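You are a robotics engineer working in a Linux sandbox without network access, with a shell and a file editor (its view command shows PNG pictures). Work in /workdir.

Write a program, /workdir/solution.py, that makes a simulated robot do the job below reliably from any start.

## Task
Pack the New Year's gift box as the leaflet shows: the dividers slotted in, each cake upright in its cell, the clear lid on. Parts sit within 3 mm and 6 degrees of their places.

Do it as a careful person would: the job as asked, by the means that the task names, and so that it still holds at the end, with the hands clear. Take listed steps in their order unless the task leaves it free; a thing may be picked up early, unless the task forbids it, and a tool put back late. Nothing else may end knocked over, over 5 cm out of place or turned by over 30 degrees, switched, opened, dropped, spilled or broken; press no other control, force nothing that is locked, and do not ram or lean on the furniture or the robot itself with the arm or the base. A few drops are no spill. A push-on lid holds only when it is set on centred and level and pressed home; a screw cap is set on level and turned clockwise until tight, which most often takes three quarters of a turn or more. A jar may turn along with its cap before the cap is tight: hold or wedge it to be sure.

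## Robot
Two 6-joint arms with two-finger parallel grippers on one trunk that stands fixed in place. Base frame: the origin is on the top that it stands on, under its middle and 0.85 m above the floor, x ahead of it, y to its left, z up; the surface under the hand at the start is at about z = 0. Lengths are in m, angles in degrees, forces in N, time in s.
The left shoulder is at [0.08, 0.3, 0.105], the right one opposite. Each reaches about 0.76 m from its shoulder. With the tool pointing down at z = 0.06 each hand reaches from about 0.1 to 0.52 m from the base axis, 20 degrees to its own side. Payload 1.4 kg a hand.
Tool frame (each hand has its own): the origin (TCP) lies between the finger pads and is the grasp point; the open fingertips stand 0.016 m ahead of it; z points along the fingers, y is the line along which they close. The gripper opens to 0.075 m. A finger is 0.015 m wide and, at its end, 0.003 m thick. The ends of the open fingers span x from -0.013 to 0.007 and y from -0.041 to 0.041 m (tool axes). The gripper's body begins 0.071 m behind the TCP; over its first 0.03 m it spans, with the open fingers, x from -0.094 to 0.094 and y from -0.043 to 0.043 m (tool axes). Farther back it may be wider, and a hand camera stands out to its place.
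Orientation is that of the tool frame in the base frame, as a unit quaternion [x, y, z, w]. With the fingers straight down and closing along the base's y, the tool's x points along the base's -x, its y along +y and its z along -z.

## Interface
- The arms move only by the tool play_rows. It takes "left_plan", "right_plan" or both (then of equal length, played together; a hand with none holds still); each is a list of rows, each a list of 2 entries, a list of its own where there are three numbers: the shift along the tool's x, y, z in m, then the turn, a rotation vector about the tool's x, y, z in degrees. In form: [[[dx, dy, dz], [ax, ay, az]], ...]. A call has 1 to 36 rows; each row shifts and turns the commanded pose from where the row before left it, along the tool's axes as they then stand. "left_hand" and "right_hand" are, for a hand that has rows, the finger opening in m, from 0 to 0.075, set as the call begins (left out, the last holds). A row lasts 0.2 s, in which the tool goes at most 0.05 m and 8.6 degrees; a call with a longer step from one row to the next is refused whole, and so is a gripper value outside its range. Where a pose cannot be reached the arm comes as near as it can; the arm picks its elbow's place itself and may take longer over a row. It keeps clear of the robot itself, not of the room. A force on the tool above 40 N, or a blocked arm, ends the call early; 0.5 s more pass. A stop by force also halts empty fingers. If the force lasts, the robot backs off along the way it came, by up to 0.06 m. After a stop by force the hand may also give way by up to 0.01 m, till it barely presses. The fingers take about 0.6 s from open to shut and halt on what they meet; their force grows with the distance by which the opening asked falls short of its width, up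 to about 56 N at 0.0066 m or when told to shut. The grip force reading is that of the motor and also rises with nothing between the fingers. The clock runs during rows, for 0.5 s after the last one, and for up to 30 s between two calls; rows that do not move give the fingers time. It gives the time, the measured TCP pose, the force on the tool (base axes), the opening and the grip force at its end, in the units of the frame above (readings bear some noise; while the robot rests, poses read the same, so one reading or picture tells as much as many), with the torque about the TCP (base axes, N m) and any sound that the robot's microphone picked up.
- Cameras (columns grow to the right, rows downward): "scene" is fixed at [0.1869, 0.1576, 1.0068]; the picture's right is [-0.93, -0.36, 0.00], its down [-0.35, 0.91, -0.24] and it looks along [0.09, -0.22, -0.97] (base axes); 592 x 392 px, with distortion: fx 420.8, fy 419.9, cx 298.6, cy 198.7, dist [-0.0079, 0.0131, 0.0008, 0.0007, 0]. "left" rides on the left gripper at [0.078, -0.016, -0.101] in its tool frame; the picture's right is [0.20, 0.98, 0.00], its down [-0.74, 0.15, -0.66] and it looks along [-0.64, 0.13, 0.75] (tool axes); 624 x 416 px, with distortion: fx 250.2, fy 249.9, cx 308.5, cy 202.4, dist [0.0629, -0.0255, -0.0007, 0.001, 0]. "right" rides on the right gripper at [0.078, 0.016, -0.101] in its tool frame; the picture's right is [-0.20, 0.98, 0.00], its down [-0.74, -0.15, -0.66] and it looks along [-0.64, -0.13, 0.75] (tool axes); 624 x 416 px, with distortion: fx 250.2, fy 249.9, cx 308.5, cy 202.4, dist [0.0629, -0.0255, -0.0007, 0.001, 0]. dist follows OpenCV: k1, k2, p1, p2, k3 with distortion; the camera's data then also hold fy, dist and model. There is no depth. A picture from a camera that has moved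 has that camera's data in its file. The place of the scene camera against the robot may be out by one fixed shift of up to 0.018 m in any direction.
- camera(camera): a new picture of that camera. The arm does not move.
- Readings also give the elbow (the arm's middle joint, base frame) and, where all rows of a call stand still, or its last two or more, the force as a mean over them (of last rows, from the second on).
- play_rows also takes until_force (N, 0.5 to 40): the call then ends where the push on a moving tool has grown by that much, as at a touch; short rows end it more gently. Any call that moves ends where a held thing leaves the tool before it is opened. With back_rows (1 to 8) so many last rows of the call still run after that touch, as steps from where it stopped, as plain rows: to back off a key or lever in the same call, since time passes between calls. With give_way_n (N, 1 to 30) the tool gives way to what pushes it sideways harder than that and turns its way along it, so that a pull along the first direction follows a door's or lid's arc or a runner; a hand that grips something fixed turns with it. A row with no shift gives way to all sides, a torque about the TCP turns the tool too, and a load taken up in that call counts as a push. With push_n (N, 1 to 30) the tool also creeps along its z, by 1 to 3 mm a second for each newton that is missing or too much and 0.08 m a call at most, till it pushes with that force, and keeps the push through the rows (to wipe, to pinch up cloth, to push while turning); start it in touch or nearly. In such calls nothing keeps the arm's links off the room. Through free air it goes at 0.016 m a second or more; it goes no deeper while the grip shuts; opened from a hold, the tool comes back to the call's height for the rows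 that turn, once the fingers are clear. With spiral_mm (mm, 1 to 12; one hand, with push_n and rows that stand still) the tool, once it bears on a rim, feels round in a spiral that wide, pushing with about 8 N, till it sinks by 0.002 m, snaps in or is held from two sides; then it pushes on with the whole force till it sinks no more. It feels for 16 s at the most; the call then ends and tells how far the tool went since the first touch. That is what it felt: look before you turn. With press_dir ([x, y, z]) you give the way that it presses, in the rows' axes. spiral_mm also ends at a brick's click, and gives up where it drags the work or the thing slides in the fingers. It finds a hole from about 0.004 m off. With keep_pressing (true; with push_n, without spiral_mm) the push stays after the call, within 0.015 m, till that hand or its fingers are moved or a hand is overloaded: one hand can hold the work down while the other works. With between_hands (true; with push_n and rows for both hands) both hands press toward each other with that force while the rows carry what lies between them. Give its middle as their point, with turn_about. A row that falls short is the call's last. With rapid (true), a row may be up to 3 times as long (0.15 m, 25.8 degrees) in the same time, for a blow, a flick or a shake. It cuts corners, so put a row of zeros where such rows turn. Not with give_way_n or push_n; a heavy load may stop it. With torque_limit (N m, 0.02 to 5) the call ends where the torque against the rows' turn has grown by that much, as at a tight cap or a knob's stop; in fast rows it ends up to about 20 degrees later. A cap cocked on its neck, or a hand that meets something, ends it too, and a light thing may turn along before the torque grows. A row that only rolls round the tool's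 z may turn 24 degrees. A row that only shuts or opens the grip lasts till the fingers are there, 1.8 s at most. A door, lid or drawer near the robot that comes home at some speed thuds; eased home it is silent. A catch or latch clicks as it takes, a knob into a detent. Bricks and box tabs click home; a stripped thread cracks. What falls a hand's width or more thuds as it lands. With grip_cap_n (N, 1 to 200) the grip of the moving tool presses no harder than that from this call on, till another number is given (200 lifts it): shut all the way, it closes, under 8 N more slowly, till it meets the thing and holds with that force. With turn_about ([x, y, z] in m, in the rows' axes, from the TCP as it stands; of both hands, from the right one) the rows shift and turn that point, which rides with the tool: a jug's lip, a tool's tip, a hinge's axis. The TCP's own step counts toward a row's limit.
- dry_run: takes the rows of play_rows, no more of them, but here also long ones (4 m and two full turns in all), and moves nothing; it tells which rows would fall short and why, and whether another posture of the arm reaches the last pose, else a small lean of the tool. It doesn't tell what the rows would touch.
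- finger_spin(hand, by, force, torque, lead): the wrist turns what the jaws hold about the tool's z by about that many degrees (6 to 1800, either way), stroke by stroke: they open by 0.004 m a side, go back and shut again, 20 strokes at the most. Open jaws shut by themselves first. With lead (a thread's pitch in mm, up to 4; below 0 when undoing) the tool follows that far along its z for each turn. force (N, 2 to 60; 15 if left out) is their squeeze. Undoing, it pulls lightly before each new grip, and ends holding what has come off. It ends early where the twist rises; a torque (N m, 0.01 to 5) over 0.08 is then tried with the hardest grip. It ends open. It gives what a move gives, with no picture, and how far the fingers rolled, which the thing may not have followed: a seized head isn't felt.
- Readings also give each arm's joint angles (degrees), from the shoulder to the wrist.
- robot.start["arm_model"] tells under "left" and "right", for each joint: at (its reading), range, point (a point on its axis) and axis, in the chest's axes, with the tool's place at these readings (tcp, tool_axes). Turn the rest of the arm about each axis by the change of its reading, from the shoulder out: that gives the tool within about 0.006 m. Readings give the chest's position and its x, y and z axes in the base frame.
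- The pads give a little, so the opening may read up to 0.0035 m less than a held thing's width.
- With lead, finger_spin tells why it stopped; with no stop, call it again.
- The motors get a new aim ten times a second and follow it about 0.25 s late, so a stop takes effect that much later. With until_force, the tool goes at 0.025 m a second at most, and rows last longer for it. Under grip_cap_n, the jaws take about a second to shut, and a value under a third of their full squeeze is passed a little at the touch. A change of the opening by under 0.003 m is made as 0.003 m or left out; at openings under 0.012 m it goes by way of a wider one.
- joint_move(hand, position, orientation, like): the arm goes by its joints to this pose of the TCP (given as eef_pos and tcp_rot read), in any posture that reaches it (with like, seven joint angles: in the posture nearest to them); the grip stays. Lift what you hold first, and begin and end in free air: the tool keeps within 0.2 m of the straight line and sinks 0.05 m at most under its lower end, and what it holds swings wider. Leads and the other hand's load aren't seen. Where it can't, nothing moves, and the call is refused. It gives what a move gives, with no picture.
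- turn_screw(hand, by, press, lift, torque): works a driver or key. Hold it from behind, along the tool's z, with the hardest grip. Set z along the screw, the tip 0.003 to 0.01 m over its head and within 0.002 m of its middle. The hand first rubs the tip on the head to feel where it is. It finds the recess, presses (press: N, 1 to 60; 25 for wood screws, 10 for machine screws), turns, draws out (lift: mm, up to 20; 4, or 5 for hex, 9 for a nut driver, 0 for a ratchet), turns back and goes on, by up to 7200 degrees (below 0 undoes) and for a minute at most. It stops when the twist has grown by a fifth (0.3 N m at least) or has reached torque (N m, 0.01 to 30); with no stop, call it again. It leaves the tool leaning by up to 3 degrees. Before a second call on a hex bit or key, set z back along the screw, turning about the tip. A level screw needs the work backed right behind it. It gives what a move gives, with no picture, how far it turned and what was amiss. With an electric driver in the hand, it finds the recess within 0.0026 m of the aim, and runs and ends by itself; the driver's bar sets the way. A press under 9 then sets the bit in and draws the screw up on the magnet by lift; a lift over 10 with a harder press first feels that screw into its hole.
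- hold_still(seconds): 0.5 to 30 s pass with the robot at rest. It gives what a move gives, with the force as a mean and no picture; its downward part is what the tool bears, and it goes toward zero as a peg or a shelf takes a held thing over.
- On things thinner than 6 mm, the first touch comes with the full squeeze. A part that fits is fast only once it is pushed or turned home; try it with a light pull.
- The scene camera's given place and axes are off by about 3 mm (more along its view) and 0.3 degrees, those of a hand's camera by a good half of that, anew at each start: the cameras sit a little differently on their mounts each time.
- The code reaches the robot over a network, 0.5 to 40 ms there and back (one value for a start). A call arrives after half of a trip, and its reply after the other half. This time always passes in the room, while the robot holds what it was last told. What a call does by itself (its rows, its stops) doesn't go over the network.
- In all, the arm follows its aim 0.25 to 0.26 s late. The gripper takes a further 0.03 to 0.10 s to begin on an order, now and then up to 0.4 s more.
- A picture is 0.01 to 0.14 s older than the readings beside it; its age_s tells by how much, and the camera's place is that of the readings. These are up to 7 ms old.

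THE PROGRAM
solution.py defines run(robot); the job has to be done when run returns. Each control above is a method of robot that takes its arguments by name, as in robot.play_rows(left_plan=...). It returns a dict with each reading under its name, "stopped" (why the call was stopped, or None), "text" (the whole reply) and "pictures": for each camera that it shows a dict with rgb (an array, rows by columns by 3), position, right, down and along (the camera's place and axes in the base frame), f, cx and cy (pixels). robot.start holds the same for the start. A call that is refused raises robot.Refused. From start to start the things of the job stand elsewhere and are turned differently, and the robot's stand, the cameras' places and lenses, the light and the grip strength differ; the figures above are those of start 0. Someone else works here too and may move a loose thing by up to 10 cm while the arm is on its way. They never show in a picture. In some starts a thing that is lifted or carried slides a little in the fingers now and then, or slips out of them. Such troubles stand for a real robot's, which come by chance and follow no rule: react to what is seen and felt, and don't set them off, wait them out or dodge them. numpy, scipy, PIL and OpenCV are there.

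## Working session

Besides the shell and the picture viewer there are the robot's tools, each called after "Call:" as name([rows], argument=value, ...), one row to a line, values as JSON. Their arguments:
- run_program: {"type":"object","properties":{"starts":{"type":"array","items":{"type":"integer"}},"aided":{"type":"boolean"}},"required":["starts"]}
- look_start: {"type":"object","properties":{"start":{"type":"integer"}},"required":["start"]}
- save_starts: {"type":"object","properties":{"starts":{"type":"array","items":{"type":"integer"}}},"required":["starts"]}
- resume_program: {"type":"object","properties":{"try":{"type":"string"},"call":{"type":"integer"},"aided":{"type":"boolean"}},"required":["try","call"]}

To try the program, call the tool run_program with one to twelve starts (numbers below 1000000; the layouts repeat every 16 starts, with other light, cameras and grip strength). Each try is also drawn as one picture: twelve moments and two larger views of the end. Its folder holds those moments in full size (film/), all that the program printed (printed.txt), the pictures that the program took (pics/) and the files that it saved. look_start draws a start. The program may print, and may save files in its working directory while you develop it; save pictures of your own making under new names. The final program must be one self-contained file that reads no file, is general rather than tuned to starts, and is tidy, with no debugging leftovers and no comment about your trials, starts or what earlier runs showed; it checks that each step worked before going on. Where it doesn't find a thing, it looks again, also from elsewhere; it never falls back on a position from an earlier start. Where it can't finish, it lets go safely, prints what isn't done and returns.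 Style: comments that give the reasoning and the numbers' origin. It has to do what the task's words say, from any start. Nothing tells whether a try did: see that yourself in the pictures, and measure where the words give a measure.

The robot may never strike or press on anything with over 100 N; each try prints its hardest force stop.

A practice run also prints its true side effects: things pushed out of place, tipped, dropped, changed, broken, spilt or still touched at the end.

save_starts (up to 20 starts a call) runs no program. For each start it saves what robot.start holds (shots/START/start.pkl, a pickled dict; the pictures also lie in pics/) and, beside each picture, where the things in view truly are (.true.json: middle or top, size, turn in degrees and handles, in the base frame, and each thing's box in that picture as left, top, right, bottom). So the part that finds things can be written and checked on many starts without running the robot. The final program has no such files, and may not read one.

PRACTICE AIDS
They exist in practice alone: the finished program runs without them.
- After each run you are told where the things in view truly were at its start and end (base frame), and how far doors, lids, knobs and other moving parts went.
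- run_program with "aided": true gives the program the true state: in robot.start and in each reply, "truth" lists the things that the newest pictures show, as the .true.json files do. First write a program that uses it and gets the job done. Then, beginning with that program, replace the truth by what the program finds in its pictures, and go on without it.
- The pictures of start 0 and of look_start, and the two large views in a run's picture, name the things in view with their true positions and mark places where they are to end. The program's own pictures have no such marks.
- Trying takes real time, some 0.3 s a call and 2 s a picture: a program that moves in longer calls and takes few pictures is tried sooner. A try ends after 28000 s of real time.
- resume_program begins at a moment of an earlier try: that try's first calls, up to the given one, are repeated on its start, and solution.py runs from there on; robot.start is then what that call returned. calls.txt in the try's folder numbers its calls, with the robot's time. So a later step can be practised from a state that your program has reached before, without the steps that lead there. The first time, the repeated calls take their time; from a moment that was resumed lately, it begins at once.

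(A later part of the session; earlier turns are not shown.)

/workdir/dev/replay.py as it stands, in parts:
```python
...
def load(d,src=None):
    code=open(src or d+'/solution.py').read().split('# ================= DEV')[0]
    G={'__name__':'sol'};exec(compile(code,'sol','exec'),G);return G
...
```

```bash
cd /workdir && cat src/p5.py; cat src/log.py; cat build.sh
```

```text
# ---------------------------------------------------------------- the job

PADS = (0, 0, 11)  # tool frame: the part of the fingers that takes hold
# The gripper's body, as the robot's description bounds it.
BODY = np.array([(x, y, -71) for x in (-94, -47, 0, 47, 94) for y in (-43, 0, 43)], float)
LEANS = (0, 8, 16, 24, 32)


def hand_pose(point, yaw, lean):
    """The tool with its pads at point, the fingers leaning toward the direction yaw."""
    return upright(point, yaw) @ rigid(turn=(0, 180 - lean, 0)) @ inverse(rigid(PADS))


def hold_of(kind, twist, lean):
    """The tool in the part's frame.  Leaning lowers the tips' near corner, so rise."""
    return hand_pose(kind.grip + (0, 0, lean / 12), twist, lean)


class Move(NamedTuple):
    """How one arm takes a thing, at the pose start, to the pose goal."""
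    cost: float
    arm: Arm
    thing: Thing
    hold: np.ndarray
    start: np.ndarray
    goal: np.ndarray


class Job:
    def __init__(self, robot):
        self.robot = robot
        self.arms = [Arm(robot, "right"), Arm(robot, "left")]
        self.box, self.loose, self.packed = None, [], []
        self.load = None  # the thing in hand
        self.seat = self.held = None  # its pose in the tool frame: as gripped, as last seen
        self.busy, self.calibrated = list(self.arms), []

    # -- getting about

    def clear(self, pose, opening, ignore=None, gap=9):
        """Whether the hand and its load keep gap away from everything at this pose."""
        points = [BODY, *hand_pieces(opening)[:4]]
        if self.load:
            foot = self.load.kind.foot
            rim = np.vstack([foot] + [dots(a, b, 12) for a, b in zip(foot, np.roll(foot, 1, 0))])
            points.append(moved(self.held, rim))
        points = moved(pose, np.vstack(points))
        x, y, z = moved(inverse(self.box.pose), points).T
        # Behind the tray leans the leaflet, at 65 degrees; left of it stands the
        # scale, 70 above it; on the right lie flat packets.
        if np.any((x > 268 + 0.47 * z) | (y > TRAY_HIGH[1] + 20) & (z < 70 + gap)
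                  | (y < TRAY_LOW[1] - 10) & (z < 35 + gap)):
            return False
        return not any(np.any((thing.distance(points) < gap) & (z < thing.kind.height + gap))
                       for thing in [self.box] + self.loose if thing not in (ignore, self.load))

    def travel(self, arm, goal, opening=None):
        """Go to goal, or above it: at the lowest level that passes over everything."""
        for other in self.busy:
            if other is not arm:
                self.park(other)
        self.busy = [arm]
        start, gape = arm.pose, max(arm.opening, opening or 0)
        count = 2 + int(np.linalg.norm(six_of(inverse(start) @ goal) * (1, 1, 1, 2, 2, 2)) / 10)
        for level in np.arange(min(start[2, 3], goal[2, 3]), 170, 6):
            ends = [raised(pose, max(0, level - pose[2, 3])) for pose in (start, goal)]
            first, last = (arm.solve(pose)[0] for pose in ends)
            if all(self.clear(arm.true_pose(angles)[0], gape)
                   for angles in np.linspace(first, last, count)):
                break
        if ends[0][2, 3] > start[2, 3] + 2:
            arm.go(ends[0], pace=20)
        arm.get_in_step()
        arm.go(ends[1], pace=25 if self.load else 40, opening=opening)

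    def park(self, arm):
        """Draw the arm back beside the tray, out of the other's way and of the picture."""
        outward = np.sign(arm.pivots[0, 1])
        place = arm.pivots[0] * (1, 1, 0) + (190, 70 * outward, 140)
        goal = hand_pose(place, arm.bearing(place), 0)
        if np.linalg.norm(arm.pose[:3, 3] - goal[:3, 3]) > 30:
            if arm.pose[2, 3] < 110:
                arm.go(raised(arm.pose, 115 - arm.pose[2, 3]), pace=25)
            arm.get_in_step()
            arm.go(goal, opening=WIDE)
        self.busy = [other for other in self.busy if other is not arm]

    # -- looking

    def survey(self):
        """Find the box and the loose parts in the scene camera's picture."""
        for arm in self.busy:
            self.park(arm)
        view = TopView(Picture(self.robot.camera(camera="scene")["pictures"]["scene"]))
        self.box = self.box or view.box()
        if self.box is None:
            raise Unfinished("the box is not to be seen")
        self.loose = view.loose_things(self.box)

    def look(self, arm):
        """Take a picture from the hand, and correct the arm by the box if it shows."""
        picture = arm.picture()
        things = [(thing.shape, inverse(arm.camera) @ thing.pose)
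                  for thing in self.packed if thing.kind.round]
        if self.load:
            things.append((self.load.shape, inverse(arm.mount) @ self.held))
        pieces = [piece for shape, pose in things for piece in shape.seen_from(pose)]
        picture.box_seen = arm.sight(picture, BOX, self.box.pose, picture.covering(pieces, 4))
        return picture

    def calibrate(self, arm):
        """Look at the box from several sides, so that the arm learns its errors."""
        seen = 0
        for turn, height in ((0, 125), (40, 100), (-40, 100), (0, 90), (20, 140), (-20, 140)):
            for short in range(-20, 200, 20):
                bearing = arm.bearing(self.box.place)
                place = moved(upright(self.box.place, bearing + turn), (-short, 0, height))
                goal = hand_pose(place, bearing + turn, 0)
                if arm.elbow_bend(goal):
                    self.travel(arm, goal, WIDE)
                    picture = self.look(arm)
                    arm.place_camera(picture)
                    seen += picture.box_seen
                    break
            if seen == 3:
                self.calibrated.append(arm)
                return
        raise Unfinished(f"the {arm.side} hand's camera does not make out the box")

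    def screen(self, arm, picture, thing, pose):
        """A mask of where a thing at pose has no outline to be seen."""
        eye, place = arm.camera[:3, 3], pose[:3, 3]
        walls = [(shape, self.box.pose @ where) for shape, where in WALLS]
        pieces = []
        for shape, where in walls + [(other.shape, other.pose) for other in self.loose + self.packed
                                     if other is not thing]:
            eye_at, thing_at = moved(inverse(where), [eye, place])
            if shape.colour in ("box", "gold"):
                in_front = eye_at[1] * thing_at[1] < 0
            else:
                in_front = eye_at[:2] @ thing_at[:2] < 0
            # Where things of one colour overlap, there is no edge between them.
            if in_front or shape.colour == thing.shape.colour:
                pieces += shape.seen_from(inverse(arm.camera) @ where)
        return picture.covering(pieces)

    def follow(self, arm, thing, doubt):
        """Look at a standing thing and note where it is; False if it isn't there."""
        picture = self.look(arm)
        fit = Fit(picture, thing.shape, inverse(arm.camera) @ thing.pose,
                  spread(doubt, doubt, 2.5, 0.7, 0.7, doubt / 3),
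                  self.screen(arm, picture, thing, thing.pose))
        if fit.good(20, 0.5):
            turn = 0 if thing.kind.round else fit.change[5]
            thing.pose = upright(moved(thing.pose, fit.change[:3]), yaw_of(thing.pose) + turn)
        return fit.good(20, 0.5)

    def follow_load(self, arm):
        """Look at the load and note how it sits in the fingers; False if it isn't made out."""
        picture = self.look(arm)
        screen = self.screen(arm, picture, self.load, arm.pose @ self.held)
        pads = inverse(self.seat) @ rigid(PADS)
        _, slope = slopes(lambda six: six_of(pads @ nudge(six) @ inverse(pads)), np.zeros(6))
        # It can slide and pivot in the pads' plane; a card can do nothing else.
        loose = 0.2 if self.load.kind in (LONG, SHORT) else 1
        firm, slid = (Fit(picture, self.load.shape, inverse(arm.mount) @ self.seat,
                          slope @ spread(play, loose, play, loose, 1.3 * play, loose) @ slope.T, screen)
                      for play in (0.8, 5))
        fit = slid if slid.met > 1.1 * firm.met + 2 else firm
        if fit.good(15, 0.5):
            self.held = arm.mount @ fit.pose
            if fit is slid:
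                self.seat = self.held
        return fit.good(15, 0.5)

    # -- planning

    def stance(self, arm, thing, hold, pose, in_box):
        """The easiest way to hold a thing at pose's place: (cost, its pose), or None.

        The robot's aim scatters the more in the joints, the straighter the elbow
        is, so a straight elbow costs; over the box twice as much as elsewhere.
        """
        bearing = arm.bearing(pose[:3, 3]) - yaw_of(hold) - 180
        if thing.kind.round:
            yaws = bearing + np.array([0, 25, -25, 50, -50, 75, -75])
        else:
            yaws = yaw_of(pose) + np.array([0, 180])
        for turn, yaw in sorted((abs(wrapped(yaw - bearing)), yaw) for yaw in yaws):
            turned = upright(pose[:3, 3], yaw)
            if in_box or self.clear(turned @ hold, thing.kind.gape, thing, 4):
                bend = arm.elbow_bend(turned @ hold)
                if bend and arm.elbow_bend(raised(turned @ hold, 45), 3) > 30:
                    return turn / 20 + (1 + in_box) * (max(0, 80 - bend) / 10) ** 2, turned
                if thing.kind.round:
                    break
        return None

    def plan(self, things, goal, in_box):
        """The easiest Move of one of these things to goal, or None."""
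        kind, moves = things[0].kind, []
        twists = (0, 20, -20, 40, -40, 60, -60) if kind is LID else (0,)
        for arm, twist, lean in product(self.arms, twists, LEANS):
            hold = hold_of(kind, twist, lean)
            end = self.stance(arm, things[0], hold, goal, in_box)
            for thing in things if end else ():
                start = self.stance(arm, thing, hold, thing.pose, False)
                if start:
                    cost = (start[0] + end[0] + (lean / 14) ** 2 + (arm not in self.busy)
                            + np.linalg.norm(thing.place - goal[:3, 3]) / 200)
                    moves.append(Move(cost, arm, thing, hold, start[1], end[1]))
        return min(moves, key=lambda move: move.cost, default=None)

    def free_places(self, kind):
        """Bare places on the tray for a kind of thing, those between the arms first."""
        (x0, y0), (x1, y1) = TRAY_LOW + 45, TRAY_HIGH - 45
        places = moved(self.box.pose, np.mgrid[x0:x1:15, y0:y1:15, :1].reshape(3, -1).T)
        room = np.min([thing.distance(places) for thing in [self.box] + self.loose], 0)
        places = places[room > 48]
        reach = [np.linalg.norm(places[:, :2] - arm.pivots[0, :2], axis=1) for arm in self.arms]
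        return places[np.argsort(np.max(reach, 0))]

    def choose(self, things, goal):
        """The next Move: to goal, or to a place from which the other arm does better."""
        best = self.plan(things, goal, True)
        least = best.cost if best else np.inf
        if least > RELAY_COST and things[0].kind.round:
            for place in self.free_places(things[0].kind)[:1]:
                between = Thing(things[0].kind, upright(place))
                first, second = self.plan(things, between.pose, False), self.plan([between], goal, True)
                if first and second and first.cost + second.cost + RELAY_COST < least:
                    return first, False
        return best, True

    # -- handling

    def take(self, move):
        """Grasp and lift a thing.  False if it isn't where it was, or isn't held."""
        arm, thing, kind = move.arm, move.thing, move.thing.kind
        thing.pose = move.start
        over = kind.height - kind.grip[2] + 5  # the lift that brings the tips level with its top
        self.travel(arm, raised(thing.pose @ move.hold, over + 22), WIDE)
        if not self.follow(arm, thing, 7):
            return False
        arm.go(raised(thing.pose @ move.hold, over + 6), pace=15, opening=kind.gape)
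        for lift in (over + 6, 0):
            for _ in range(4):
                if not self.follow(arm, thing, 2):
                    return False
                goal = raised(thing.pose @ move.hold, lift)
                pads = moved(arm.pose, PADS)
                shift = moved(goal, PADS) - pads
                turn = six_of(goal @ inverse(arm.pose))[3:]
                level = abs(shift[2]) < (4 if lift else 1.5) and abs(turn[:2]).max() < 2.5
                if level and np.linalg.norm(shift[:2]) < (3 if lift else 1.8) and abs(turn[2]) < 2:
                    break
                if level:
                    arm.trim(pads, shift, turn[2])
                else:
                    arm.go(goal, pace=10)
            if lift:
                arm.go(thing.pose @ move.hold, pace=10)
        arm.set_fingers(0, kind.force)
        if abs(arm.opening - kind.width) > 9:
            return False
        # The pads have drawn the thing into their middle plane.
        self.load, self.held = thing, inverse(arm.pose) @ thing.pose
        self.seat = self.held = rigid(moved(self.held, kind.grip) * (0, -1, 0)) @ self.held
        start = arm.pose
        arm.go(raised(start, 14), raised(start, 30), pace=10)
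        if kind.round:
            thing.shape = kind.shape.squeezed((arm.opening + 2) / kind.width)
        return self.follow_load(arm)

    def aim(self, arm, goal, tolerance, below, above):
        """Bring the load's foot to goal, looking again after each step."""
        kind = self.load.kind
        for attempt in range(9):
            if not self.follow_load(arm):
                return False
            pose = arm.pose @ self.held
            off = moved(inverse(goal) @ pose, kind.foot) - kind.foot
            turn = six_of(goal @ inverse(pose))[3:]
            level = -below < off[:, 2].min() and off[:, 2].max() < above and abs(turn[:2]).max() < 3.5
            miss = np.linalg.norm(off[:, :2].mean(0)) if kind.round else abs(off[:, :2]).max()
            if level and miss < tolerance * (1 + attempt / 10):
                return True
            if level and miss < 5:
                arm.trim(pose[:3, 3], goal[:3, 3] - pose[:3, 3], turn[2] * (not kind.round), touching=True)
            else:
                arm.go(goal @ inverse(self.held), pace=12)
        return False

    def carry(self, arm, *poses, **how):
        """Move the load through these poses."""
        arm.go(*(pose @ inverse(self.held) for pose in poses), **how)

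    def has_sunk(self, arm, goal, slack):
        """Whether no corner of the load's foot is more than slack above goal's."""
        self.follow_load(arm)
        return moved(inverse(goal) @ arm.pose @ self.held, self.load.kind.foot)[:, 2].max() < slack

    def slot_in(self, arm, goal):
        """Put a divider into its grooves."""
        if self.load.kind is LONG:
            # Its lower corners are square, with 1 mm to spare.  So the near end
            # goes in first, well clear of its wall, and is drawn against that
            # wall while the far end follows.  The rim is 22 above the floor.
            way = [goal @ rigid((along, 0, height), (0, tilt, 0)) for along, height, tilt in
                   ((1.7, 34, -3), (1.7, 18, -3), (-2.8, 16, -3), (-2.8, 8, -2))]
        else:
            way = [raised(goal, 34), raised(goal, 12)]
        if not self.aim(arm, way[0], 1.1, 4.5, 6):
            return False
        self.carry(arm, *way[1:], pace=5, touching=True)
        if not self.has_sunk(arm, way[-1], 7):
            return False
        self.carry(arm, raised(goal, -3), pace=5, touching=True)
        return self.has_sunk(arm, goal, 3.5)

    def cover(self, arm, goal):
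        """Put the lid on."""
        if not self.aim(arm, raised(goal, 42), 1.1, 4, 6):
            return False
        self.carry(arm, raised(goal, 25), pace=6, touching=True)
        if not self.aim(arm, raised(goal, 25), 1.1, 4, 4):
            return False
        self.carry(arm, raised(goal, 8), pace=5, touching=True)
        if not self.has_sunk(arm, goal, 14):
            return False
        self.carry(arm, raised(goal, -4), pace=5, touching=True)
        return self.has_sunk(arm, goal, 3.5)

    def set_in(self, arm, goal):
        """Stand a cake in its cell."""
        if not self.aim(arm, raised(goal, 34), 2, 5, 6):
            return False
        self.carry(arm, raised(goal, 16), pace=6)
        if not self.has_sunk(arm, goal, 22):
            return False
        self.carry(arm, raised(goal, 1.5), pace=6, touching=True)
        return self.aim(arm, raised(goal, 1), 1.2, 4, 2.5)

    def put(self, arm, goal, into_box):
        """Set the load down at goal and let go.  False if that didn't come about."""
        thing, kind = self.load, self.load.kind
        way = self.cover if kind is LID else self.set_in if kind.round else self.slot_in
        self.travel(arm, raised(goal, 42 if kind is LID else 36) @ inverse(self.held))
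        for _ in range(3):
            if way(arm, goal):
                thing.pose = goal
                self.let_go(arm)
                return True
            print("put again", kind.name)
            self.carry(arm, raised(arm.pose @ self.held, 15), raised(goal, 42), pace=10)
        return False

    def let_go(self, arm):
        """Open by 4 mm a side, which the next cake leaves room for, and rise."""
        if self.load:
            self.load.shape = self.load.kind.shape
        self.load = None
        arm.set_fingers(max(arm.opening + 11, 14))
        start = arm.pose
        arm.go(raised(start, 15), raised(start, 30), pace=10)

    def step(self, kind, slot):
        goal = self.box.pose @ slot
        for _ in range(6):
            things = [thing for thing in self.loose if thing.kind is kind]
            if not things:
                self.survey()
                continue
            move, direct = self.choose(things, goal)
            if move is None:
                raise Unfinished(f"no arm can bring a {kind.name} to its place")
            if move.arm not in self.calibrated:
                self.calibrate(move.arm)
            try:
                if not self.take(move):
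                    print("take failed", kind.name, bool(self.load))
                    if self.load:
                        raise Unfinished("lost sight of the load")
                    self.let_go(move.arm)
                    self.survey()
                    continue
                if not self.put(move.arm, move.goal, direct):
                    raise Unfinished("put failed")
            except Halted as reason:
                print("halted", kind.name, reason)
                self.look(move.arm)
                self.let_go(move.arm)
                self.survey()
                continue
            if direct:
                self.loose.remove(move.thing)
                self.packed.append(move.thing)
                self.follow(move.arm, move.thing, 2)
                return
        raise Unfinished(f"a {kind.name} could not be packed")


RELAY_COST = 10


def run(robot):
    job = Job(robot)
    try:
        job.survey()
        for kind, slot in STEPS:
            job.step(kind, slot)
        job.survey()
    except (Unfinished, Halted) as reason:
        print("Not done:", reason)


# ================= DEV LOGGING (not part of the final program)
import pickle as _pk, traceback as _tb
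_LOG=[]
def _strip(r):
    r=dict(r)
    if r.get('pictures'): r['pictures']={c:{k:v for k,v in p.items() if k!='rgb'} for c,p in r['pictures'].items()}
    return r
class _Rec:
    def __init__(s,robot): s._r=robot;s.start=robot.start;s.Refused=robot.Refused
    def __getattr__(s,n):
        f=getattr(s._r,n)
        def call(**k):
            r=f(**k);_LOG.append((n,k,_strip(r)));return r
        return call
_run=run
def run(robot):
    try: _run(_Rec(robot))
    except Exception: print(_tb.format_exc()[-1500:])
    _pk.dump((robot.start,_LOG),open('log.pkl','wb'))
#!/bin/sh
cd /workdir/src; cat p1.py p2.py p3.py p4.py p5.py > ../solution.py; [ "$1" = final ] || cat log.py >> ../solution.py; python3 -m py_compile ../solution.py
```

```bash
cd /workdir && cat dev/replay.py dev/lib.py dev/plan.py mg.py; ls runs shots start0
```

```text
"""replay.py RUN [first last] : trace of a logged run; pictures of fits for calls first..last"""
import sys,os,pickle,glob,time
os.environ['PARTS']=''
from PIL import Image
import numpy as np, cv2
sys.path.insert(0,'/workdir')
from mg import montage
np.set_printoptions(precision=1,suppress=True,linewidth=220)
import re
V=os.environ.get('V')
class End(BaseException): pass
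class Fake:
    class Refused(Exception): pass
    def __init__(s,d):
        s.start,s.log=pickle.load(open(d+'/log.pkl','rb'));s.n=0
        s.files=[f for f in sorted(glob.glob(d+'/pics/*.png'),key=lambda f:int(os.path.basename(f).split('_')[0])) if not os.path.basename(f).startswith('000')]
        s.k=0;s.truth=s.start.get('truth',[]);s.time=0
    def __getattr__(s,name):
        def call(**k):
            if s.n>=len(s.log): raise End()
            n,kk,r=s.log[s.n];s.n+=1
            if n!=name: print('DIVERGED',s.n,n,name);raise End()
            if isinstance(r,str): raise s.Refused(r)
            r=dict(r)
            if r.get('pictures'):
                P={}
                for c,p in r['pictures'].items():
                    f=s.files[s.k];s.k+=1;assert c in f,(c,f)
                    P[c]=dict(p,rgb=np.array(Image.open(f).convert('RGB')))
                r['pictures']=P
            s.truth=r.get('truth',s.truth);s.time=r.get('time',s.time);s.last=r
            return r
        return call
def load(d,src=None):
    code=open(src or d+'/solution.py').read().split('# ================= DEV')[0]
    G={'__name__':'sol'};exec(compile(code,'sol','exec'),G);return G
def draw(pic,items=(),box=None,s=1.5,gam=.65,text=''):
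    x0,y0,x1,y1=box or (0,0,pic.columns,pic.rows)
    im=((pic.rgb[y0:y1,x0:x1,::-1].clip(0,255)/255.)**gam*255).astype(np.uint8);im=cv2.resize(im,None,fx=s,fy=s,interpolation=cv2.INTER_CUBIC)
    for P,col in items:
        for p in P: cv2.circle(im,tuple(np.round(((np.array(p)-[x0,y0]+.5)*s-.5)*16).astype(int).clip(-10**6,10**6).tolist()),14,col,-1,16,4)
    cv2.putText(im,text,(4,16),0,.5,(0,255,255),1,16)
    return im
def marks(pic,shape,pose,hidden=0):
    out=[];hidden=pic.hidden|hidden
    for P,uv,n,F,l in shape.edge_sets(pic,pose,2):
        k=pic.shows(uv,hidden)
        if not k.any(): continue
        f,ok=pic.find_edges(F,uv[k],n[k],2,l);ok&=abs(((f-uv[k])*n[k]).sum(1))<1
        out+=[(uv[k][ok],(0,255,0)),(uv[k][~ok],(255,255,0))]
    return out
def replay(d,first=10**9,last=0,src=None,trace=(0,10**9),hook=None):
    G=load(d,src);R=Fake(d);fits=[];S={}
    def say(*a):
        f=S.pop('f',[]) if a[0].strip() in('load','thing') else []
        if a[0].strip()=='go': S['f']=[]
        if trace[0]<=R.n<=trace[1]: print(re.sub(r'(?<=\d)\. ',' ',re.sub(' +',' ',' '.join(str(x) for x in(R.n,*a,*f)))).replace('[ ','['))
    F0=G['Fit'].__init__
    def init(s,pic,shape,guess,cov,hidden=0,*a,**k):
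        F0(s,pic,shape,guess,cov,hidden,*a,**k)
        if first<=R.n<=last: fits.append((R.n,pic,shape,s,hidden))
        if pic.columns>600:
            if V: say('   fit',getattr(shape,'colour','finger'),'%d/%d'%(s.met,s.due),s.change,'sd',np.sqrt(np.diag(s.covariance)))
            else: S.setdefault('f',[]).append('%d/%d'%(s.met,s.due))
    G['Fit'].__init__=init
    def wrap(cls,name):
        f=getattr(cls,name)
        def w(s,*a,**k):
            if cls.__name__=='Job': S['job']=s
            if name not in QUIET and name not in('has_sunk','let_go','take'): say('>',name,*[getattr(x,'side',None) or getattr(x,'name',None) or '' for x in a])
            r=f(s,*a,**k)
            if name=='go':
                e=G['six_of'](G['inverse'](a[-1])@s.pose);say('  go',s.side[0],'z%.0f'%a[-1][2,3],'miss',e,*(('q',s.angles.round(),'t%.0f'%R.time) if V else ()))
            elif name=='set_fingers': say('  fingers',a,'%.1f'%s.opening,R.last[s.side+'_grip_force'])
            elif name=='follow_load' and S['job'].load:
                j=S['job'];P=a[0].pose@j.held;say('  load',r,'box',rel(j,P),'held',G['six_of'](j.held)[:3],tr(j,j.load.kind,P))
            elif name=='follow': say('  thing',r,rel(s,a[1].pose),tr(s,a[1].kind,a[1].pose))
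            elif r is False or r is np.False_: say('<',name,r)
            return r
        setattr(cls,name,w)
    def rel(j,P):
        Q=G['inverse'](j.box.pose)@P;y=G['yaw_of'](Q);return np.r_[Q[:3,3],G['six_of'](G['upright']((0,0,0),-y)@Q)[3:5],y]
    def tr(j,kind,P):
        if True:
            b=[t for t in R.truth if t['name']=='gift box'] or [t for n,k,r in R.log if not isinstance(r,str) for t in r.get('truth',[]) if t['name']=='gift box']
            if not b: return ''
            S['box']=G['upright']((1000*b[0]['centre'][0],1000*b[0]['centre'][1],11),b[0]['yaw']+90)
        T=[t for t in R.truth if kind.name in t['name'] and 'foot_top_z' in t]
        if not T: return 'T?'
        q=(G['inverse'](j.box.pose)@P)[:3,3]
        c=[G['moved'](G['inverse'](S['box']),1000*np.array(t['centre'][:2]+t['foot_top_z'][:1])) for t in T]
        i=np.argmin([np.linalg.norm(x-q) for x in c]);return 'T %s tilt %s'%(c[i],T[i].get('tilt'))
    QUIET={'go','set_fingers','follow','follow_load'}
    for n in 'survey calibrate take put aim let_go step slot_in cover set_in has_sunk follow follow_load park'.split()+list(G.get('TRACE',[])):
        if hasattr(G['Job'],n): wrap(G['Job'],n)
    for n in('go','set_fingers'): wrap(G['Arm'],n)
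    if hook: hook(G,R,S)
    try: G['run'](R)
    except End: print('end of log')
    return G,R,S,fits
def show(fits,cols=3,box=None,s=1.0):
    ims={}
    for n,pic,shape,f,h in fits: ims.setdefault(n,[pic,[]])[1].extend(marks(pic,shape,f.pose,h))
    L=[draw(p,m,box if p.columns>600 else None,s,text=str(n)) for n,(p,m) in ims.items()]
    H,W=max(i.shape[0] for i in L),max(i.shape[1] for i in L);cols=min(cols,len(L))
    o=np.zeros((H*-(-len(L)//cols),W*cols,3),np.uint8)
    for k,i in enumerate(L): o[k//cols*H:k//cols*H+i.shape[0],k%cols*W:k%cols*W+i.shape[1]]=i
    cv2.imwrite('/workdir/v/a.png',o)
if __name__=='__main__':
    d='/workdir/runs/'+sys.argv[1];a=[int(x) for x in sys.argv[2:6]]
    tr_=(a[0],a[1]) if a else (0,10**9);f,l=(a[2],a[3]) if len(a)>2 else (10**9,0)
    def stop(G,R,S): R.log=R.log[:max(tr_[1],l)+1] if tr_[1]<len(R.log) and not R.start.get('truth') else R.log
    G,R,S,fits=replay(d,f,l,os.environ.get('SRC'),tr_,stop)
    if fits: show(fits,int(os.environ.get('COLS',3)),eval(os.environ.get('BOX','(150,40,470,330)')),float(os.environ.get('S',1.6)))
import sys,pickle,json,glob,os
sys.path.insert(0,'/workdir')
from mg import montage
for f in os.environ.get('PARTS','p1 p2 p3 p4 p5').split():
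    if os.path.exists(f'/workdir/src/{f}.py'): exec(compile(open(f'/workdir/src/{f}.py').read(),f'/workdir/src/{f}.py','exec'))
np.set_printoptions(precision=2,suppress=True,linewidth=200)
def draw(pic,items=(),box=None,s=1.5,gam=.65):
    x0,y0,x1,y1=box or (0,0,pic.columns,pic.rows)
    im=((pic.rgb[y0:y1,x0:x1,::-1].clip(0,255)/255.)**gam*255).astype(np.uint8);im=cv2.resize(im,None,fx=s,fy=s,interpolation=cv2.INTER_CUBIC)
    for P,col in items:
        for p in P: cv2.circle(im,tuple(np.round(((np.array(p)-[x0,y0]+.5)*s-.5)*16).astype(int).clip(-10**6,10**6).tolist()),14,col,-1,16,4)
    return im
def marks(pic,shape,pose,hidden=0):
    out=[];hidden=pic.hidden|hidden
    for P,uv,n,F,l in shape.edge_sets(pic,pose,2):
        k=pic.shows(uv,hidden)
        if not k.any(): continue
        f,ok=pic.find_edges(F,uv[k],n[k],2,l);ok&=abs(((f-uv[k])*n[k]).sum(1))<1
        out+=[(uv[k][ok],(0,255,0)),(uv[k][~ok],(255,255,0))]
    return out
def start(i): return pickle.load(open(f'/workdir/shots/{i}/start.pkl','rb'))
def truth(i):
    T={}
    for c in('scene','left','right'):
        for t in json.load(open(f'/workdir/shots/{i}/pics/000_{c}.true.json'))['things']:
            if 'size' in t: T[t['name'],tuple(t['centre'])]=t
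    return list(T.values())
def tool_of(r,h): return rigid(1000*np.array(r[h+'_eef_pos']),Rotation.from_quat(r[h+'_tcp_rot']).as_rotvec(degrees=True))
from lib import *
import time
class R: pass
for i in [int(a) for a in sys.argv[1:]] or range(16):
    r=R();r.start=start(i);j=Job(r);V=TopView(Picture(r.start['pictures']['scene']));j.box=V.box();j.loose=V.loose_things(j.box);o=[];t=time.time()
    for kind,slot in STEPS:
        goal=j.box.pose@slot
        for k in range(2):
            th=[t_ for t_ in j.loose if t_.kind is kind]
            if not th: o.append('none');break
            m,d=j.choose(th,goal)
            if not m: o.append(kind.name[:2]+':FAIL');break
            j.busy=[m.arm];lean=np.degrees(np.arccos(-m.hold[2,2]))
            o.append('%s%s:%s%.0f/%.0f/%.0f'%('' if d else '*',kind.name[:2],m.arm.side[0].upper(),lean,m.arm.elbow_bend(m.start@m.hold),m.arm.elbow_bend(m.goal@m.hold))+('t%.0f'%wrapped(yaw_of(m.hold)+180) if kind is LID else ''))
            if d: j.loose.remove(m.thing);break
            m.thing.pose=m.goal
    print(i,' '.join(o),'%.0fs'%(time.time()-t),flush=True)
import sys,cv2,numpy as np
def montage(ims,cols,out,scale=1,labels=None):
    ims=[cv2.resize(i,None,fx=scale,fy=scale,interpolation=cv2.INTER_CUBIC) if scale!=1 else i.copy() for i in ims]
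    H=max(i.shape[0] for i in ims);W=max(i.shape[1] for i in ims)
    ims=[cv2.copyMakeBorder(i,0,H-i.shape[0],0,W-i.shape[1],0) for i in ims]
    if labels:
        for i,l in zip(ims,labels): cv2.putText(i,str(l),(4,H-8),0,0.6,(0,255,255),2)
    while len(ims)%cols: ims.append(np.zeros_like(ims[0]))
    cv2.imwrite(out,np.vstack([np.hstack(ims[r:r+cols]) for r in range(0,len(ims),cols)]))
if __name__=='__main__':
    cols=int(sys.argv[1]);sc=float(sys.argv[2]);fs=sys.argv[3:]
    montage([cv2.imread(f) for f in fs],cols,'/workdir/v/a.png',sc,[f.split('/')[-1][:-4] for f in fs])
runs:
002_start1
003_start0
004_start1
004_start8
005_start0
005_start1
005_start14
005_start8
006_start1
006_start3
007_start0
007_start1
007_start4
007_start8
008_start0
008_start1
008_start4
008_start8

shots:
0
1
10
11
12
13
14
15
2
3
4
5
6
7
8
9

start0:
pics
```

View /workdir/start0/pics/000_scene.png

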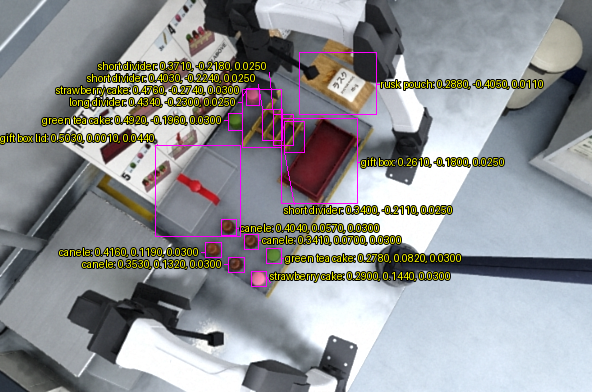

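```bash
cd /workdir && for s in 0 1 4 8; do echo == $s; cat runs/008_start$s/printed.txt | head -20; tail -3 runs/008_start$s/calls.txt | cut -c1-200; done; python3 dev/replay.py 008_start1 0 400 | cut -c1-150 | head -220
```

```text
== 0
put again long divider
put again long divider
put again long divider
Not done: put failed
46 63.4 s play_rows
47 63.4 s camera
48 66.0 s play_rows
== 1
put again green tea cake
put again strawberry cake
put again canele
put again canele
put again canele
Not done: put failed
234 300.5 s play_rows
235 300.5 s camera
236 302.8 s play_rows
== 4
put again strawberry cake
put again strawberry cake
put again strawberry cake
Not done: put failed
191 254.8 s play_rows
192 254.8 s camera
193 257.3 s play_rows
== 8
put again long divider
put again long divider
halted strawberry cake out of reach
.turn_joints(aims[1:], **how)
    ~~~~~~~~~~~~~~~~^^^^^^^^^^^^^^^^^
  File "solution.py", line 647, in turn_joints
    self.read(self.play(commands, **options), stops[:-1], reading)
              ~~~~~~~~~^^^^^^^^^^^^^^^^^^^^^
  File "solution.py", line 617, in play
    raise Halted(reply["stopped"] or "out of reach")
<run_path>.Halted: out of reach

During handling of the above exception, another exception occurred:

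Traceback (most recent call last):
  File "solution.py", line 1286, in run
    try: _run(_Rec(robot))
         ~~~~^^^^^^^^^^^^^
  File "solution.py", line 1264, in run
    job.step(kind, slot)
171 227.7 s camera
172 231.1 s play_rows
173 231.1 s camera
0 > survey
0 > park right
1 go r z151 miss [1 0.2 -0.2 0.1 0.5 -0.1]
1 > park left
2 go l z151 miss [1.7 0.9 -0.9 -0.1 -0.1 0.2]
3 > step long divider 
3 > calibrate right
4 go r z147 miss [-2.2 1.2 -1.1 -0.2 -0.4 0.2]
6 go r z122 miss [-0.9 -1.4 0.6 0.1 0.2 0.4]
8 go r z122 miss [-0.1 0.5 0.7 0.1 0.1 -0.2]
10 go r z76 miss [-0.5 0.8 -0.3 0 -0.1 0.3]
11 thing True [179.8 -13.1 -0.3 0 0 90 ] T [180.6 -15.2 0 ] tilt 0 63/93 122/170
12 go r z60 miss [-0 0.8 -0.5 -0.1 -0.1 -0.3]
13 thing True [179.6 -12.6 -0.5 0 0 90.1] T [180.6 -15.2 0 ] tilt 0 71/95 106/147
14 go r z41 miss [0.1 -0.2 -0.4 -0.1 0 -0.1]
15 thing True [179.3 -12.4 0.2 0 0 90.1] T [180.6 -15.2 0 ] tilt 0 59/84 105/143
16 fingers (0, 25) 1.1 26.9
17 go r z71 miss [-0.3 -0.3 1 0.1 -0.1 0 ]
18 load True box [179.5 -12.5 27.8 0.3 0.2 90.1] held [-21.6 0 30.1] T [179.6 -15.3 28 ] tilt 0 74/99 55/60 54/60
18 > put right 
19 go r z99 miss [-0.3 -0.5 2.4 0 -0 0 ]
20 go r z99 miss [-1.5 0.5 0.6 -0 -0.3 0 ]
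20 > slot_in right 
20 > aim right 
21 load True box [-1 1.5 57.8 0.4 -0.3 89.9] held [-21.3 0.1 30.1] T [-1.2 1.9 56 ] tilt 0 168/188 60/61 60/61
22 go r z79 miss [0.4 -0.2 -0.2 -0.2 0.2 -0.2]
23 load True box [0.3 1.1 39 0.4 -2.8 90.3] held [-21.3 0.1 30 ] T [0 0 34.] tilt 3 193/204 57/61 56/61
24 go r z53 miss [-0.9 -0.9 -0.3 0.1 -0.7 0.2]
25 load True box [0.6 -0.4 14.2 -0.1 -2.7 90 ] held [-21.3 -0 30.1] T [0.1 -1 9 ] tilt 3 193/200 30/46 30/47
26 go r z43 miss [0.9 0.2 -3.9 0.8 -0.1 -0.1]
27 load True box [0.1 -0.7 6.5 -0.7 -0.2 90.1] held [-21.3 -0.1 30.1] T [-0.9 -1.1 5 ] tilt 2 190/198 25/46 26/47
28 fingers (14,) 14.0 0.0
29 go r z73 miss [0.3 -0.3 1.1 -0.1 0.2 0.1]
30 thing True [0.2 -0.3 6.2 0 0 90.1] T [0.1 -1 5 ] tilt 0 170/189 58/77
30 > step short divider 
31 go r z83 miss [0 -0.6 -0.1 0.2 -0.2 0.1]
32 go r z83 miss [-0.3 -2 -0.6 0.2 -0.2 0.1]
33 thing True [82.7 -14.3 0 0 0 89.9] T [83 -14.4 0 ] tilt 0 89/130 76/99
34 go r z60 miss [-1.6 -1 -1 0.2 -0 -0.1]
35 thing True [82.8 -12.8 0.5 0 0 90.1] T [83 -14.4 0 ] tilt 0 128/142 80/99
36 go r z43 miss [0.2 0.2 0.6 0.2 -0.1 0.2]
37 thing True [83.1 -12.9 -0.5 0 0 90.1] T [83 -14.4 0 ] tilt 0 98/120 74/99
38 fingers (0, 25) 1.4 27.1
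39 go r z70 miss [0.4 0.1 1.4 -0.2 0.2 0 ]
40 load True box [82.3 -12.6 27.2 0.2 0.1 89.9] held [22.6 0.1 29.9] T [82 -14.5 28 ] tilt 0 143/154 53/60 51/60
40 > put right 
41 go r z98 miss [0.7 0.2 0.8 -0.1 0.1 0.1]
42 go r z98 miss [-0.9 1.3 1.1 -0.2 -0.2 -0.1]
42 > slot_in right 
42 > aim right 
43 load True box [1 45.2 56 0.1 0 0.2] held [22.8 0.1 29.8] T [1.3 45.4 55 ] tilt 0 213/221 51/52 51/52
44 go r z80 miss [-0 0.3 -0.2 -0.2 0 -0 ]
45 load True box [0.1 44.4 39.5 0.2 -0.2 0.1] held [22.8 0.1 29.9] T [0.4 44.3 39 ] tilt 0 218/240 49/50 48/49
46 go r z58 miss [-0.6 -0.3 -0.9 -0.2 -0.1 -0 ]
47 load True box [0.8 44.1 17.3 0 -0 0.1] held [22.7 -0 29.9] T [0.4 44.3 17 ] tilt 0 223/234 28/46 28/46
48 go r z43 miss [0.6 -0 -3.6 0.1 0.1 -0.2]
49 load True box [0.1 43.4 5.4 -0.1 -0.2 0.1] held [22.5 -0 30 ] T [-0.5 43.2 5 ] tilt 0 214/225 18/35 18/35
50 fingers (14,) 14.3 0.1
51 go r z77 miss [-0.1 -0.1 0.6 0.2 0.2 -0 ]
52 thing True [0.4 43 4.8 0 0 -0.2] T [-0.5 43.2 5 ] tilt 0 220/241 41/74
52 > step short divider 
53 go r z82 miss [-0.1 -0.1 0.7 0 0 0 ]
54 go r z82 miss [0.8 -0.7 -1.2 0.3 0.1 -0 ]
55 thing True [114.5 -12.6 0 0 0 89.9] T [115.1 -14 0 ] tilt 0 101/114 73/99
56 go r z60 miss [-0.3 -0.3 -1.9 0 -0.2 0.2]
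57 thing True [114.7 -12.2 0.7 0 0 90 ] T [115.1 -14 0 ] tilt 0 109/119 78/99
58 go r z43 miss [0.8 0.1 0.5 -0.2 -0 -0 ]
59 thing True [114.8 -12.3 -0.4 0 0 89.9] T [115.1 -14 0 ] tilt 0 95/108 78/99
60 fingers (0, 25) 1.4 27.5
61 go r z70 miss [0.6 0.5 2 -0.3 0.2 -0 ]
62 load True box [113.7 -12.9 28.2 0.3 0.2 90.1] held [21.6 -0 29.6] T [114.2 -15.1 28 ] tilt 0 119/132 46/60 49/59
62 > put right 
63 go r z93 miss [-0.3 -0.5 -0.9 0.2 -0.2 -0 ]
64 go r z93 miss [-1.2 0.7 -0.4 -0.1 -0.3 0.1]
64 > slot_in right 
64 > aim right 
65 load True box [0.5 1.7 52.5 0.3 -0.2 -0.1] held [21.8 -0 29.5] T [0.9 1.1 51 ] tilt 1 202/206 50/51 50/50
66 go r z80 miss [0.3 0.1 -0.2 0 0.3 0.2]
67 load True box [-0.6 0.2 39.2 -0 0.3 -0.2] held [21.8 -0 29.5] T [0 0 38.] tilt 0 201/207 48/49 48/48
68 go r z58 miss [-0.2 -0.2 -0.5 0.1 0 0.3]
69 load True box [0.6 -0.5 17.4 -0.3 0.1 -0.3] held [21.8 -0.1 29.5] T [1.1 -0.9 16 ] tilt 0 194/200 25/44 24/41
70 go r z43 miss [0.8 0.1 -3.9 -0.3 0.2 -0.3]
71 load True box [-0.7 -0.1 6.1 0.2 0.4 0.3] held [21.8 -0.1 29.4] T [-1 -0.1 5 ] tilt 0 196/201 16/31 15/29
72 fingers (14,) 14.3 0.1
73 go r z77 miss [1.2 -0.9 1.7 0.1 0.2 -0 ]
74 thing True [-0.1 -0.7 5.1 0 0 0.4] T [-1 -0.1 5 ] tilt 0 198/205 33/62
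74 > step short divider 
75 go r z81 miss [-0.2 0.1 -0.4 -0 -0.1 0 ]
76 go r z81 miss [1 -0.1 -1.9 0.2 0.1 0.1]
77 thing True [146.6 -11.8 0.5 0 0 89.8] T [147.3 -14.7 0 ] tilt 0 87/99 76/99
78 go r z60 miss [0.4 -0.2 -0.9 0.1 0 0.3]
79 thing True [146.9 -11.7 0.2 0 0 89.9] T [147.3 -14.7 0 ] tilt 0 71/85 75/99
80 go r z42 miss [0.7 -0.2 1.3 -0.1 0.1 -0.5]
81 thing True [147 -11.8 -0.3 0 0 89.8] T [147.3 -14.7 0 ] tilt 0 70/81 73/99
82 fingers (0, 25) 1.1 52.0
83 go r z70 miss [0.3 0.4 2.2 -0.4 0.3 0 ]
84 load True box [146.7 -12.3 28.6 0.4 0.7 90 ] held [21.9 0 29.2] T [147.3 -14.7 28 ] tilt 1 83/94 52/60 51/59
84 > put right 
85 go r z93 miss [-0.3 -0.4 1.2 0 -0 0 ]
86 go r z93 miss [-2 1.1 -0.8 -0.1 0 -0.1]
86 > slot_in right 
86 > aim right 
87 load True box [1.4 -42.2 53.3 0.3 0.2 0 ] held [22.1 0 29.1] T [1.5 -43.1 52 ] tilt 0 170/177 50/51 50/50
88 go r z79 miss [-1.3 0.2 -1.5 -0.1 -0.3 -0.1]
89 load True box [1.8 -43.9 40.8 0.1 -0.4 -0 ] held [22 0 29.1] T [1.6 -44.1 39 ] tilt 1 168/175 48/49 48/48
91 load True box [-3.6 -45.3 40.2 -0.2 0.7 -0.1] held [22.1 0 29.1] T [-3.3 -45.6 39 ] tilt 1 177/185 38/40 37/37
93 load True box [2 -43.6 38.9 0.2 -0.6 -0 ] held [22 0 29.1] T [1.6 -44.1 37 ] tilt 1 168/175 48/49 47/47
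95 load True box [-0.8 -45.1 39.5 -0.1 0.2 -0 ] held [22.1 0 29 ] T [-1.3 -45.4 38 ] tilt 0 173/180 48/49 49/49
96 go r z57 miss [-0.2 -0.2 -0.2 0 -0 -0 ]
97 load True box [0.5 -44.1 17.2 -0 0 -0.1] held [22.1 -0 28.9] T [0.6 -44.2 16 ] tilt 0 161/168 24/42 22/40
98 go r z42 miss [0.1 -0.4 -4.2 0.1 0.1 0 ]
99 load False box [-0.4 -44.4 6.2 -0.1 0.1 -0.1] held [22.1 -0 28.9] T [-0.4 -44.3 5 ] tilt 0 152/158 12/31 14/29
100 fingers (14,) 14.3 0.0
101 go r z71 miss [-0.5 0.2 1 0.2 0.3 -0.1]
102 thing True [0.3 -44.5 5.3 0 0 0.2] T [-0.4 -44.3 5 ] tilt 0 163/172 38/73
102 > step green tea cake 
103 go r z82 miss [-1.1 0.6 -0.3 -0 -0.1 0.1]
104 go r z88 miss [-4.1 0.9 -1.3 0 -1 -0.2]
105 thing True [230.1 34.8 0.2 0 0 26.9] T [230.2 29.2 0 ] tilt 0 0/0 83/87
106 go r z72 miss [-0.2 0.6 -1.8 0 0 0 ]
107 thing True [229.7 35.3 0.1 0 0 26.9] T [230.2 29.2 0 ] tilt 0 0/0 76/80
108 go r z56 miss [-0 -0.1 -0.6 0 -0 -0 ]
109 thing True [229.5 35.1 0.2 0 0 26.9] T [230.2 29.2 0 ] tilt 0 0/0 80/80
110 fingers (0, 3.5) 29.7 2.5
111 go r z85 miss [1.3 -0.1 2 0 0.2 0 ]
112 load True box [229.7 34.7 27.1 -0.3 -0.5 26.8] held [8.6 -0.3 43.4] T [228.2 29 28 ] tilt 0 0/0 51/62 57/59
112 > put right 
113 go r z112 miss [0.1 -0.1 -1.6 0.1 -0.4 0 ]
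114 go r z112 miss [-0.1 -0.7 0.2 0.1 0.2 0.3]
114 > set_in right 
114 > aim right 
115 load True box [22 64.8 57.5 -0 0.6 49.2] held [9.1 -0.3 43 ] T [20.4 64.5 57 ] tilt 1 94/100 51/62 58/60
116 go r z94 miss [0.6 -0.5 -0.8 0 0.2 0 ]
117 load True box [21.8 65.1 39.4 0.2 0.1 49.3] held [9 -0.1 43.1] T [21.4 64.6 39 ] tilt 0 99/105 58/62 60/61
118 go r z76 miss [-0.2 -0.5 -0.2 -0.1 0.2 0 ]
119 load True box [22.5 65.9 20.9 0.1 0 49.3] held [8.7 0.1 43.3] T [21.4 64.6 21 ] tilt 0 97/104 49/51 47/47
120 go r z62 miss [1.5 -0.5 0.9 -0 0.2 0 ]
120 > aim right 
121 load False box [21.8 64 5.1 -0.1 0.2 49.3] held [8.7 0.1 43.3] T [20.5 63.5 5 ] tilt 0 90/102 14/22 15/23
121 < aim False
121 < set_in False
put again green tea cake
122 go r z102 miss [1.5 -1.2 1.8 0.2 0.4 0 ]
122 > set_in right 
122 > aim right 
123 load True box [21.7 63.6 45.3 -0.2 0.7 49.4] held [9 -0.1 43.1] T [20.5 63.5 45 ] tilt 1 98/105 57/62 60/61
124 go r z94 miss [-0.2 -0.1 -0.8 0 -0.1 -0.2]
125 load True box [22.1 66.3 39.7 -0.1 -0.1 49.5] held [8.9 -0.1 43.1] T [21.3 65.6 40 ] tilt 0 99/106 57/62 61/62
126 go r z76 miss [-0.1 -1 -0.5 0 -0 0 ]
127 load True box [22.5 65.9 21.5 0 -0.2 49.3] held [8.7 0 43.3] T [21.3 65.6 22 ] tilt 0 97/104 48/51 49/49
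128 go r z62 miss [0.2 0.2 0.8 -0 -0 -0.2]
128 > aim right 
129 load True box [21.2 65.6 5.9 0 0.5 49.5] held [9.2 0.5 42.7] T [21.4 64.6 6 ] tilt 0 88/99 17/22 20/24
130 fingers (40.7,) 40.8 0.0
131 go r z90 miss [0.8 -0.1 -0.5 0 0.5 0.1]
132 thing True [21.3 65.3 5.8 0 0 49.3] T [20.4 64.5 5 ] tilt 0 106/112 37/50
132 > step canele 
133 go r z88 miss [-4.3 -0.2 -1.6 -0.1 -0.8 0.1]
134 thing True [28.9 264 2.1 0 0 63.2] T [29.8 261.6 0 ] tilt 0 0/0 58/71
135 go r z74 miss [-0.3 -0.7 -0.6 0.2 -0 -0 ]
136 thing True [28.8 264.4 2.6 0 0 63.2] T [29.8 261.6 0 ] tilt 0 0/0 50/68
137 go r z59 miss [0.5 -0.1 -0.3 -0.1 -0 0 ]
138 thing True [28.6 263.7 2.7 0 0 63.2] T [29.8 261.6 0 ] tilt 0 0/0 48/58
139 fingers (0, 3.5) 28.6 5.6
140 go r z88 miss [2.5 0.2 3 -0.1 0.5 -0 ]
141 load True box [27.3 262.2 29 -0.2 0.9 63.2] held [15 -0.3 41.5] T [26.9 260.2 25 ] tilt 1 0/0 34/50 38/51
141 > put right 
142 go r z108 miss [-1.6 0.2 -1.3 -0 -0.1 0 ]
143 go r z108 miss [-1 -1.5 0.1 -0.1 -0.2 -0.5]
143 > set_in right 
143 > aim right 
144 load True box [23.5 21.6 54.2 -0.3 -0.2 44.6] held [15 -0.4 40.8] T [22.9 21.5 53 ] tilt 1 91/96 43/65 46/66
145 go r z93 miss [1 0.2 -0.5 -0 0 0 ]
146 load True box [21.2 20.6 38.9 -0.3 0 43.7] held [15 -0.8 40.9] T [19.9 21.2 38 ] tilt 1 98/107 40/66 43/65
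147 go r z75 miss [0.6 0.3 0 -0 -0 0 ]
148 load True box [16.8 18.8 23.1 0.5 3.1 43.8] held [18.9 -0 36.4] T [19.8 22.2 19 ] tilt 1 108/118 23/37 29/33
149 go r z59 miss [-0.2 0.3 -2 -0.1 0 0.2]
149 > aim right 
150 load True box [20.7 21.6 7.9 0.2 0 43.7] held [19 0.1 36.6] T [23.7 23.6 5 ] tilt 1 91/99 22/27 22/26
152 load True box [21.7 22.2 8.1 0.1 -0.4 43.6] held [19 0.4 36.6] T [24.6 24.7 5 ] tilt 1 90/98 23/27 23/27
153 fingers (39.6,) 39.4 0.1
154 go r z90 miss [2.4 0 0.7 -0 0 0 ]
155 thing True [21.5 22.5 8 0 0 43.8] T [24.6 24.7 5 ] tilt 0 99/108 31/45
155 > step strawberry cake 
156 go r z88 miss [0.6 1.2 -1 -0.2 -0.2 -0.3]
157 thing True [230.3 -46.8 -0.6 0 0 17.7] T [230.5 -50.2 0 ] tilt 0 0/0 84/87
158 go r z71 miss [-0 1.1 -0.1 0.1 -0.2 0.2]
159 thing True [229.9 -46.4 -0.3 0 0 17.7] T [230.5 -50.2 0 ] tilt 0 0/0 80/80
160 go r z56 miss [0.3 0.2 -0.5 -0.1 -0.1 -0.6]
161 thing True [229.4 -47.1 -0.7 0 0 17.7] T [230.5 -50.2 0 ] tilt 0 0/0 87/87
162 fingers (0, 3.5) 28.4 13.8
163 go r z85 miss [1.7 -0 1.7 -0 0.5 -0.1]
164 load True box [228.5 -47.1 27.1 -0.2 0 17.6] held [9.7 -0.2 43.6] T [227.6 -51.5 27 ] tilt 1 0/0 47/63 51/62
164 > put right 
165 go r z113 miss [-1.3 0.1 -1.2 -0 -0.1 0 ]
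166 go r z113 miss [-0.9 0.4 -1.5 0.1 -0.2 0.2]
166 > set_in right 
166 > aim right 
167 load True box [21.9 -20.9 58.7 0.4 -0.1 36.8] held [9.9 -0.1 43.7] T [21.4 -21.9 58 ] tilt 0 103/106 59/62 59/62
168 go r z95 miss [-0 -0.8 0.4 0.2 -0.3 -0.3]
169 load True box [23.3 -22.7 38.8 -0.4 -0.4 37.4] held [9.9 -0.1 43.7] T [22.5 -22.8 39 ] tilt 1 105/113 55/62 56/62
170 go r z77 miss [-0.6 -0.1 0.1 -0 -0.3 -0 ]
171 load False box [22.8 -21.4 20.9 0 -0.3 37.1] held [9.9 -0.1 43.7] T [22.4 -21.8 21 ] tilt 0 110/123 21/50 27/58
172 go r z62 miss [0.6 -0.2 0.7 0.1 -0.1 0.1]
172 > aim right 
173 load False box [21.8 -22.1 5.8 -0 -0.1 37.1] held [9.9 -0.1 43.7] T [21.5 -22.9 6 ] tilt 0 116/134 14/26 15/28
173 < aim False
173 < set_in False
put again strawberry cake
174 go r z103 miss [2.1 -0.6 2.2 0.1 0.2 0.2]
174 > set_in right 
174 > aim right 
175 load True box [20.7 -23.7 44.5 0 0.3 36.9] held [9.9 -0.1 43.7] T [19.6 -24.1 44 ] tilt 1 111/117 56/62 57/62
177 load True box [23.9 -20.2 44.9 0.2 -0.6 37 ] held [9.9 -0.1 43.7] T [23.3 -20.7 45 ] tilt 0 106/111 60/62 60/62
178 go r z95 miss [-1.4 -0 0.4 -0 -0.1 0.2]
179 load True box [23.2 -21.4 38.7 0.1 -0 36.9] held [9.9 -0.1 43.7] T [22.4 -21.8 38 ] tilt 0 106/114 57/62 57/62
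180 go r z77 miss [0.5 0.4 0.6 -0.1 0.2 0.1]
181 load True box [21.5 -22.4 20.5 -0.2 0.5 37.2] held [10.2 -0.2 43.3] T [21.5 -22.9 20 ] tilt 1 115/127 24/46 26/49
182 go r z62 miss [0.2 -0.8 0.1 -0 0.3 0.3]
182 > aim right 
```

```bash
cd /workdir && ls runs/008_start1 runs/008_start1/film; python3 - <<'E'
import pickle,glob
for d in sorted(glob.glob('runs/00[5-8]*')):
    try: s,L=pickle.load(open(d+'/log.pkl','rb'))
    except Exception as e: print(d,e);continue
    o=[]
    for i,(n,k,r) in enumerate(L):
        if 'grip_cap_n' in k and k['grip_cap_n']<20:
            h='left' if 'left_plan' in k else 'right'
            o.append((i,h[0],k[h+'_hand'],k['grip_cap_n'],round(r[h+'_opening']*1000,1),r[h+'_grip_force'],[ (round(L[j][2][h+'_opening']*1000,1),L[j][2][h+'_grip_force']) for j in range(i+1,min(i+6,len(L)),2)]))
    print(d)
    for x in o: print('  ',x)
s,L=pickle.load(open('runs/008_start1/log.pkl','rb'))
print(L[161][2]['text']); print(L[161][2].keys()); print([t for t in L[163][2]['truth'] if 'straw' in t['name']])
E
```

```text
runs/008_start1:
calls.txt
film
film.png
log.pkl
pics
printed.txt
solution.py

runs/008_start1/film:
00_0s.png
01_17s.png
02_36s.png
03_63s.png
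04_81s.png
05_101s.png
06_126s.png
07_150s.png
08_177s.png
09_227s.png
10_270s.png
11_303s.pngTraceback (most recent call last):
  File "<stdin>", line 6, in <module>
ValueError: too many values to unpack (expected 3)
```

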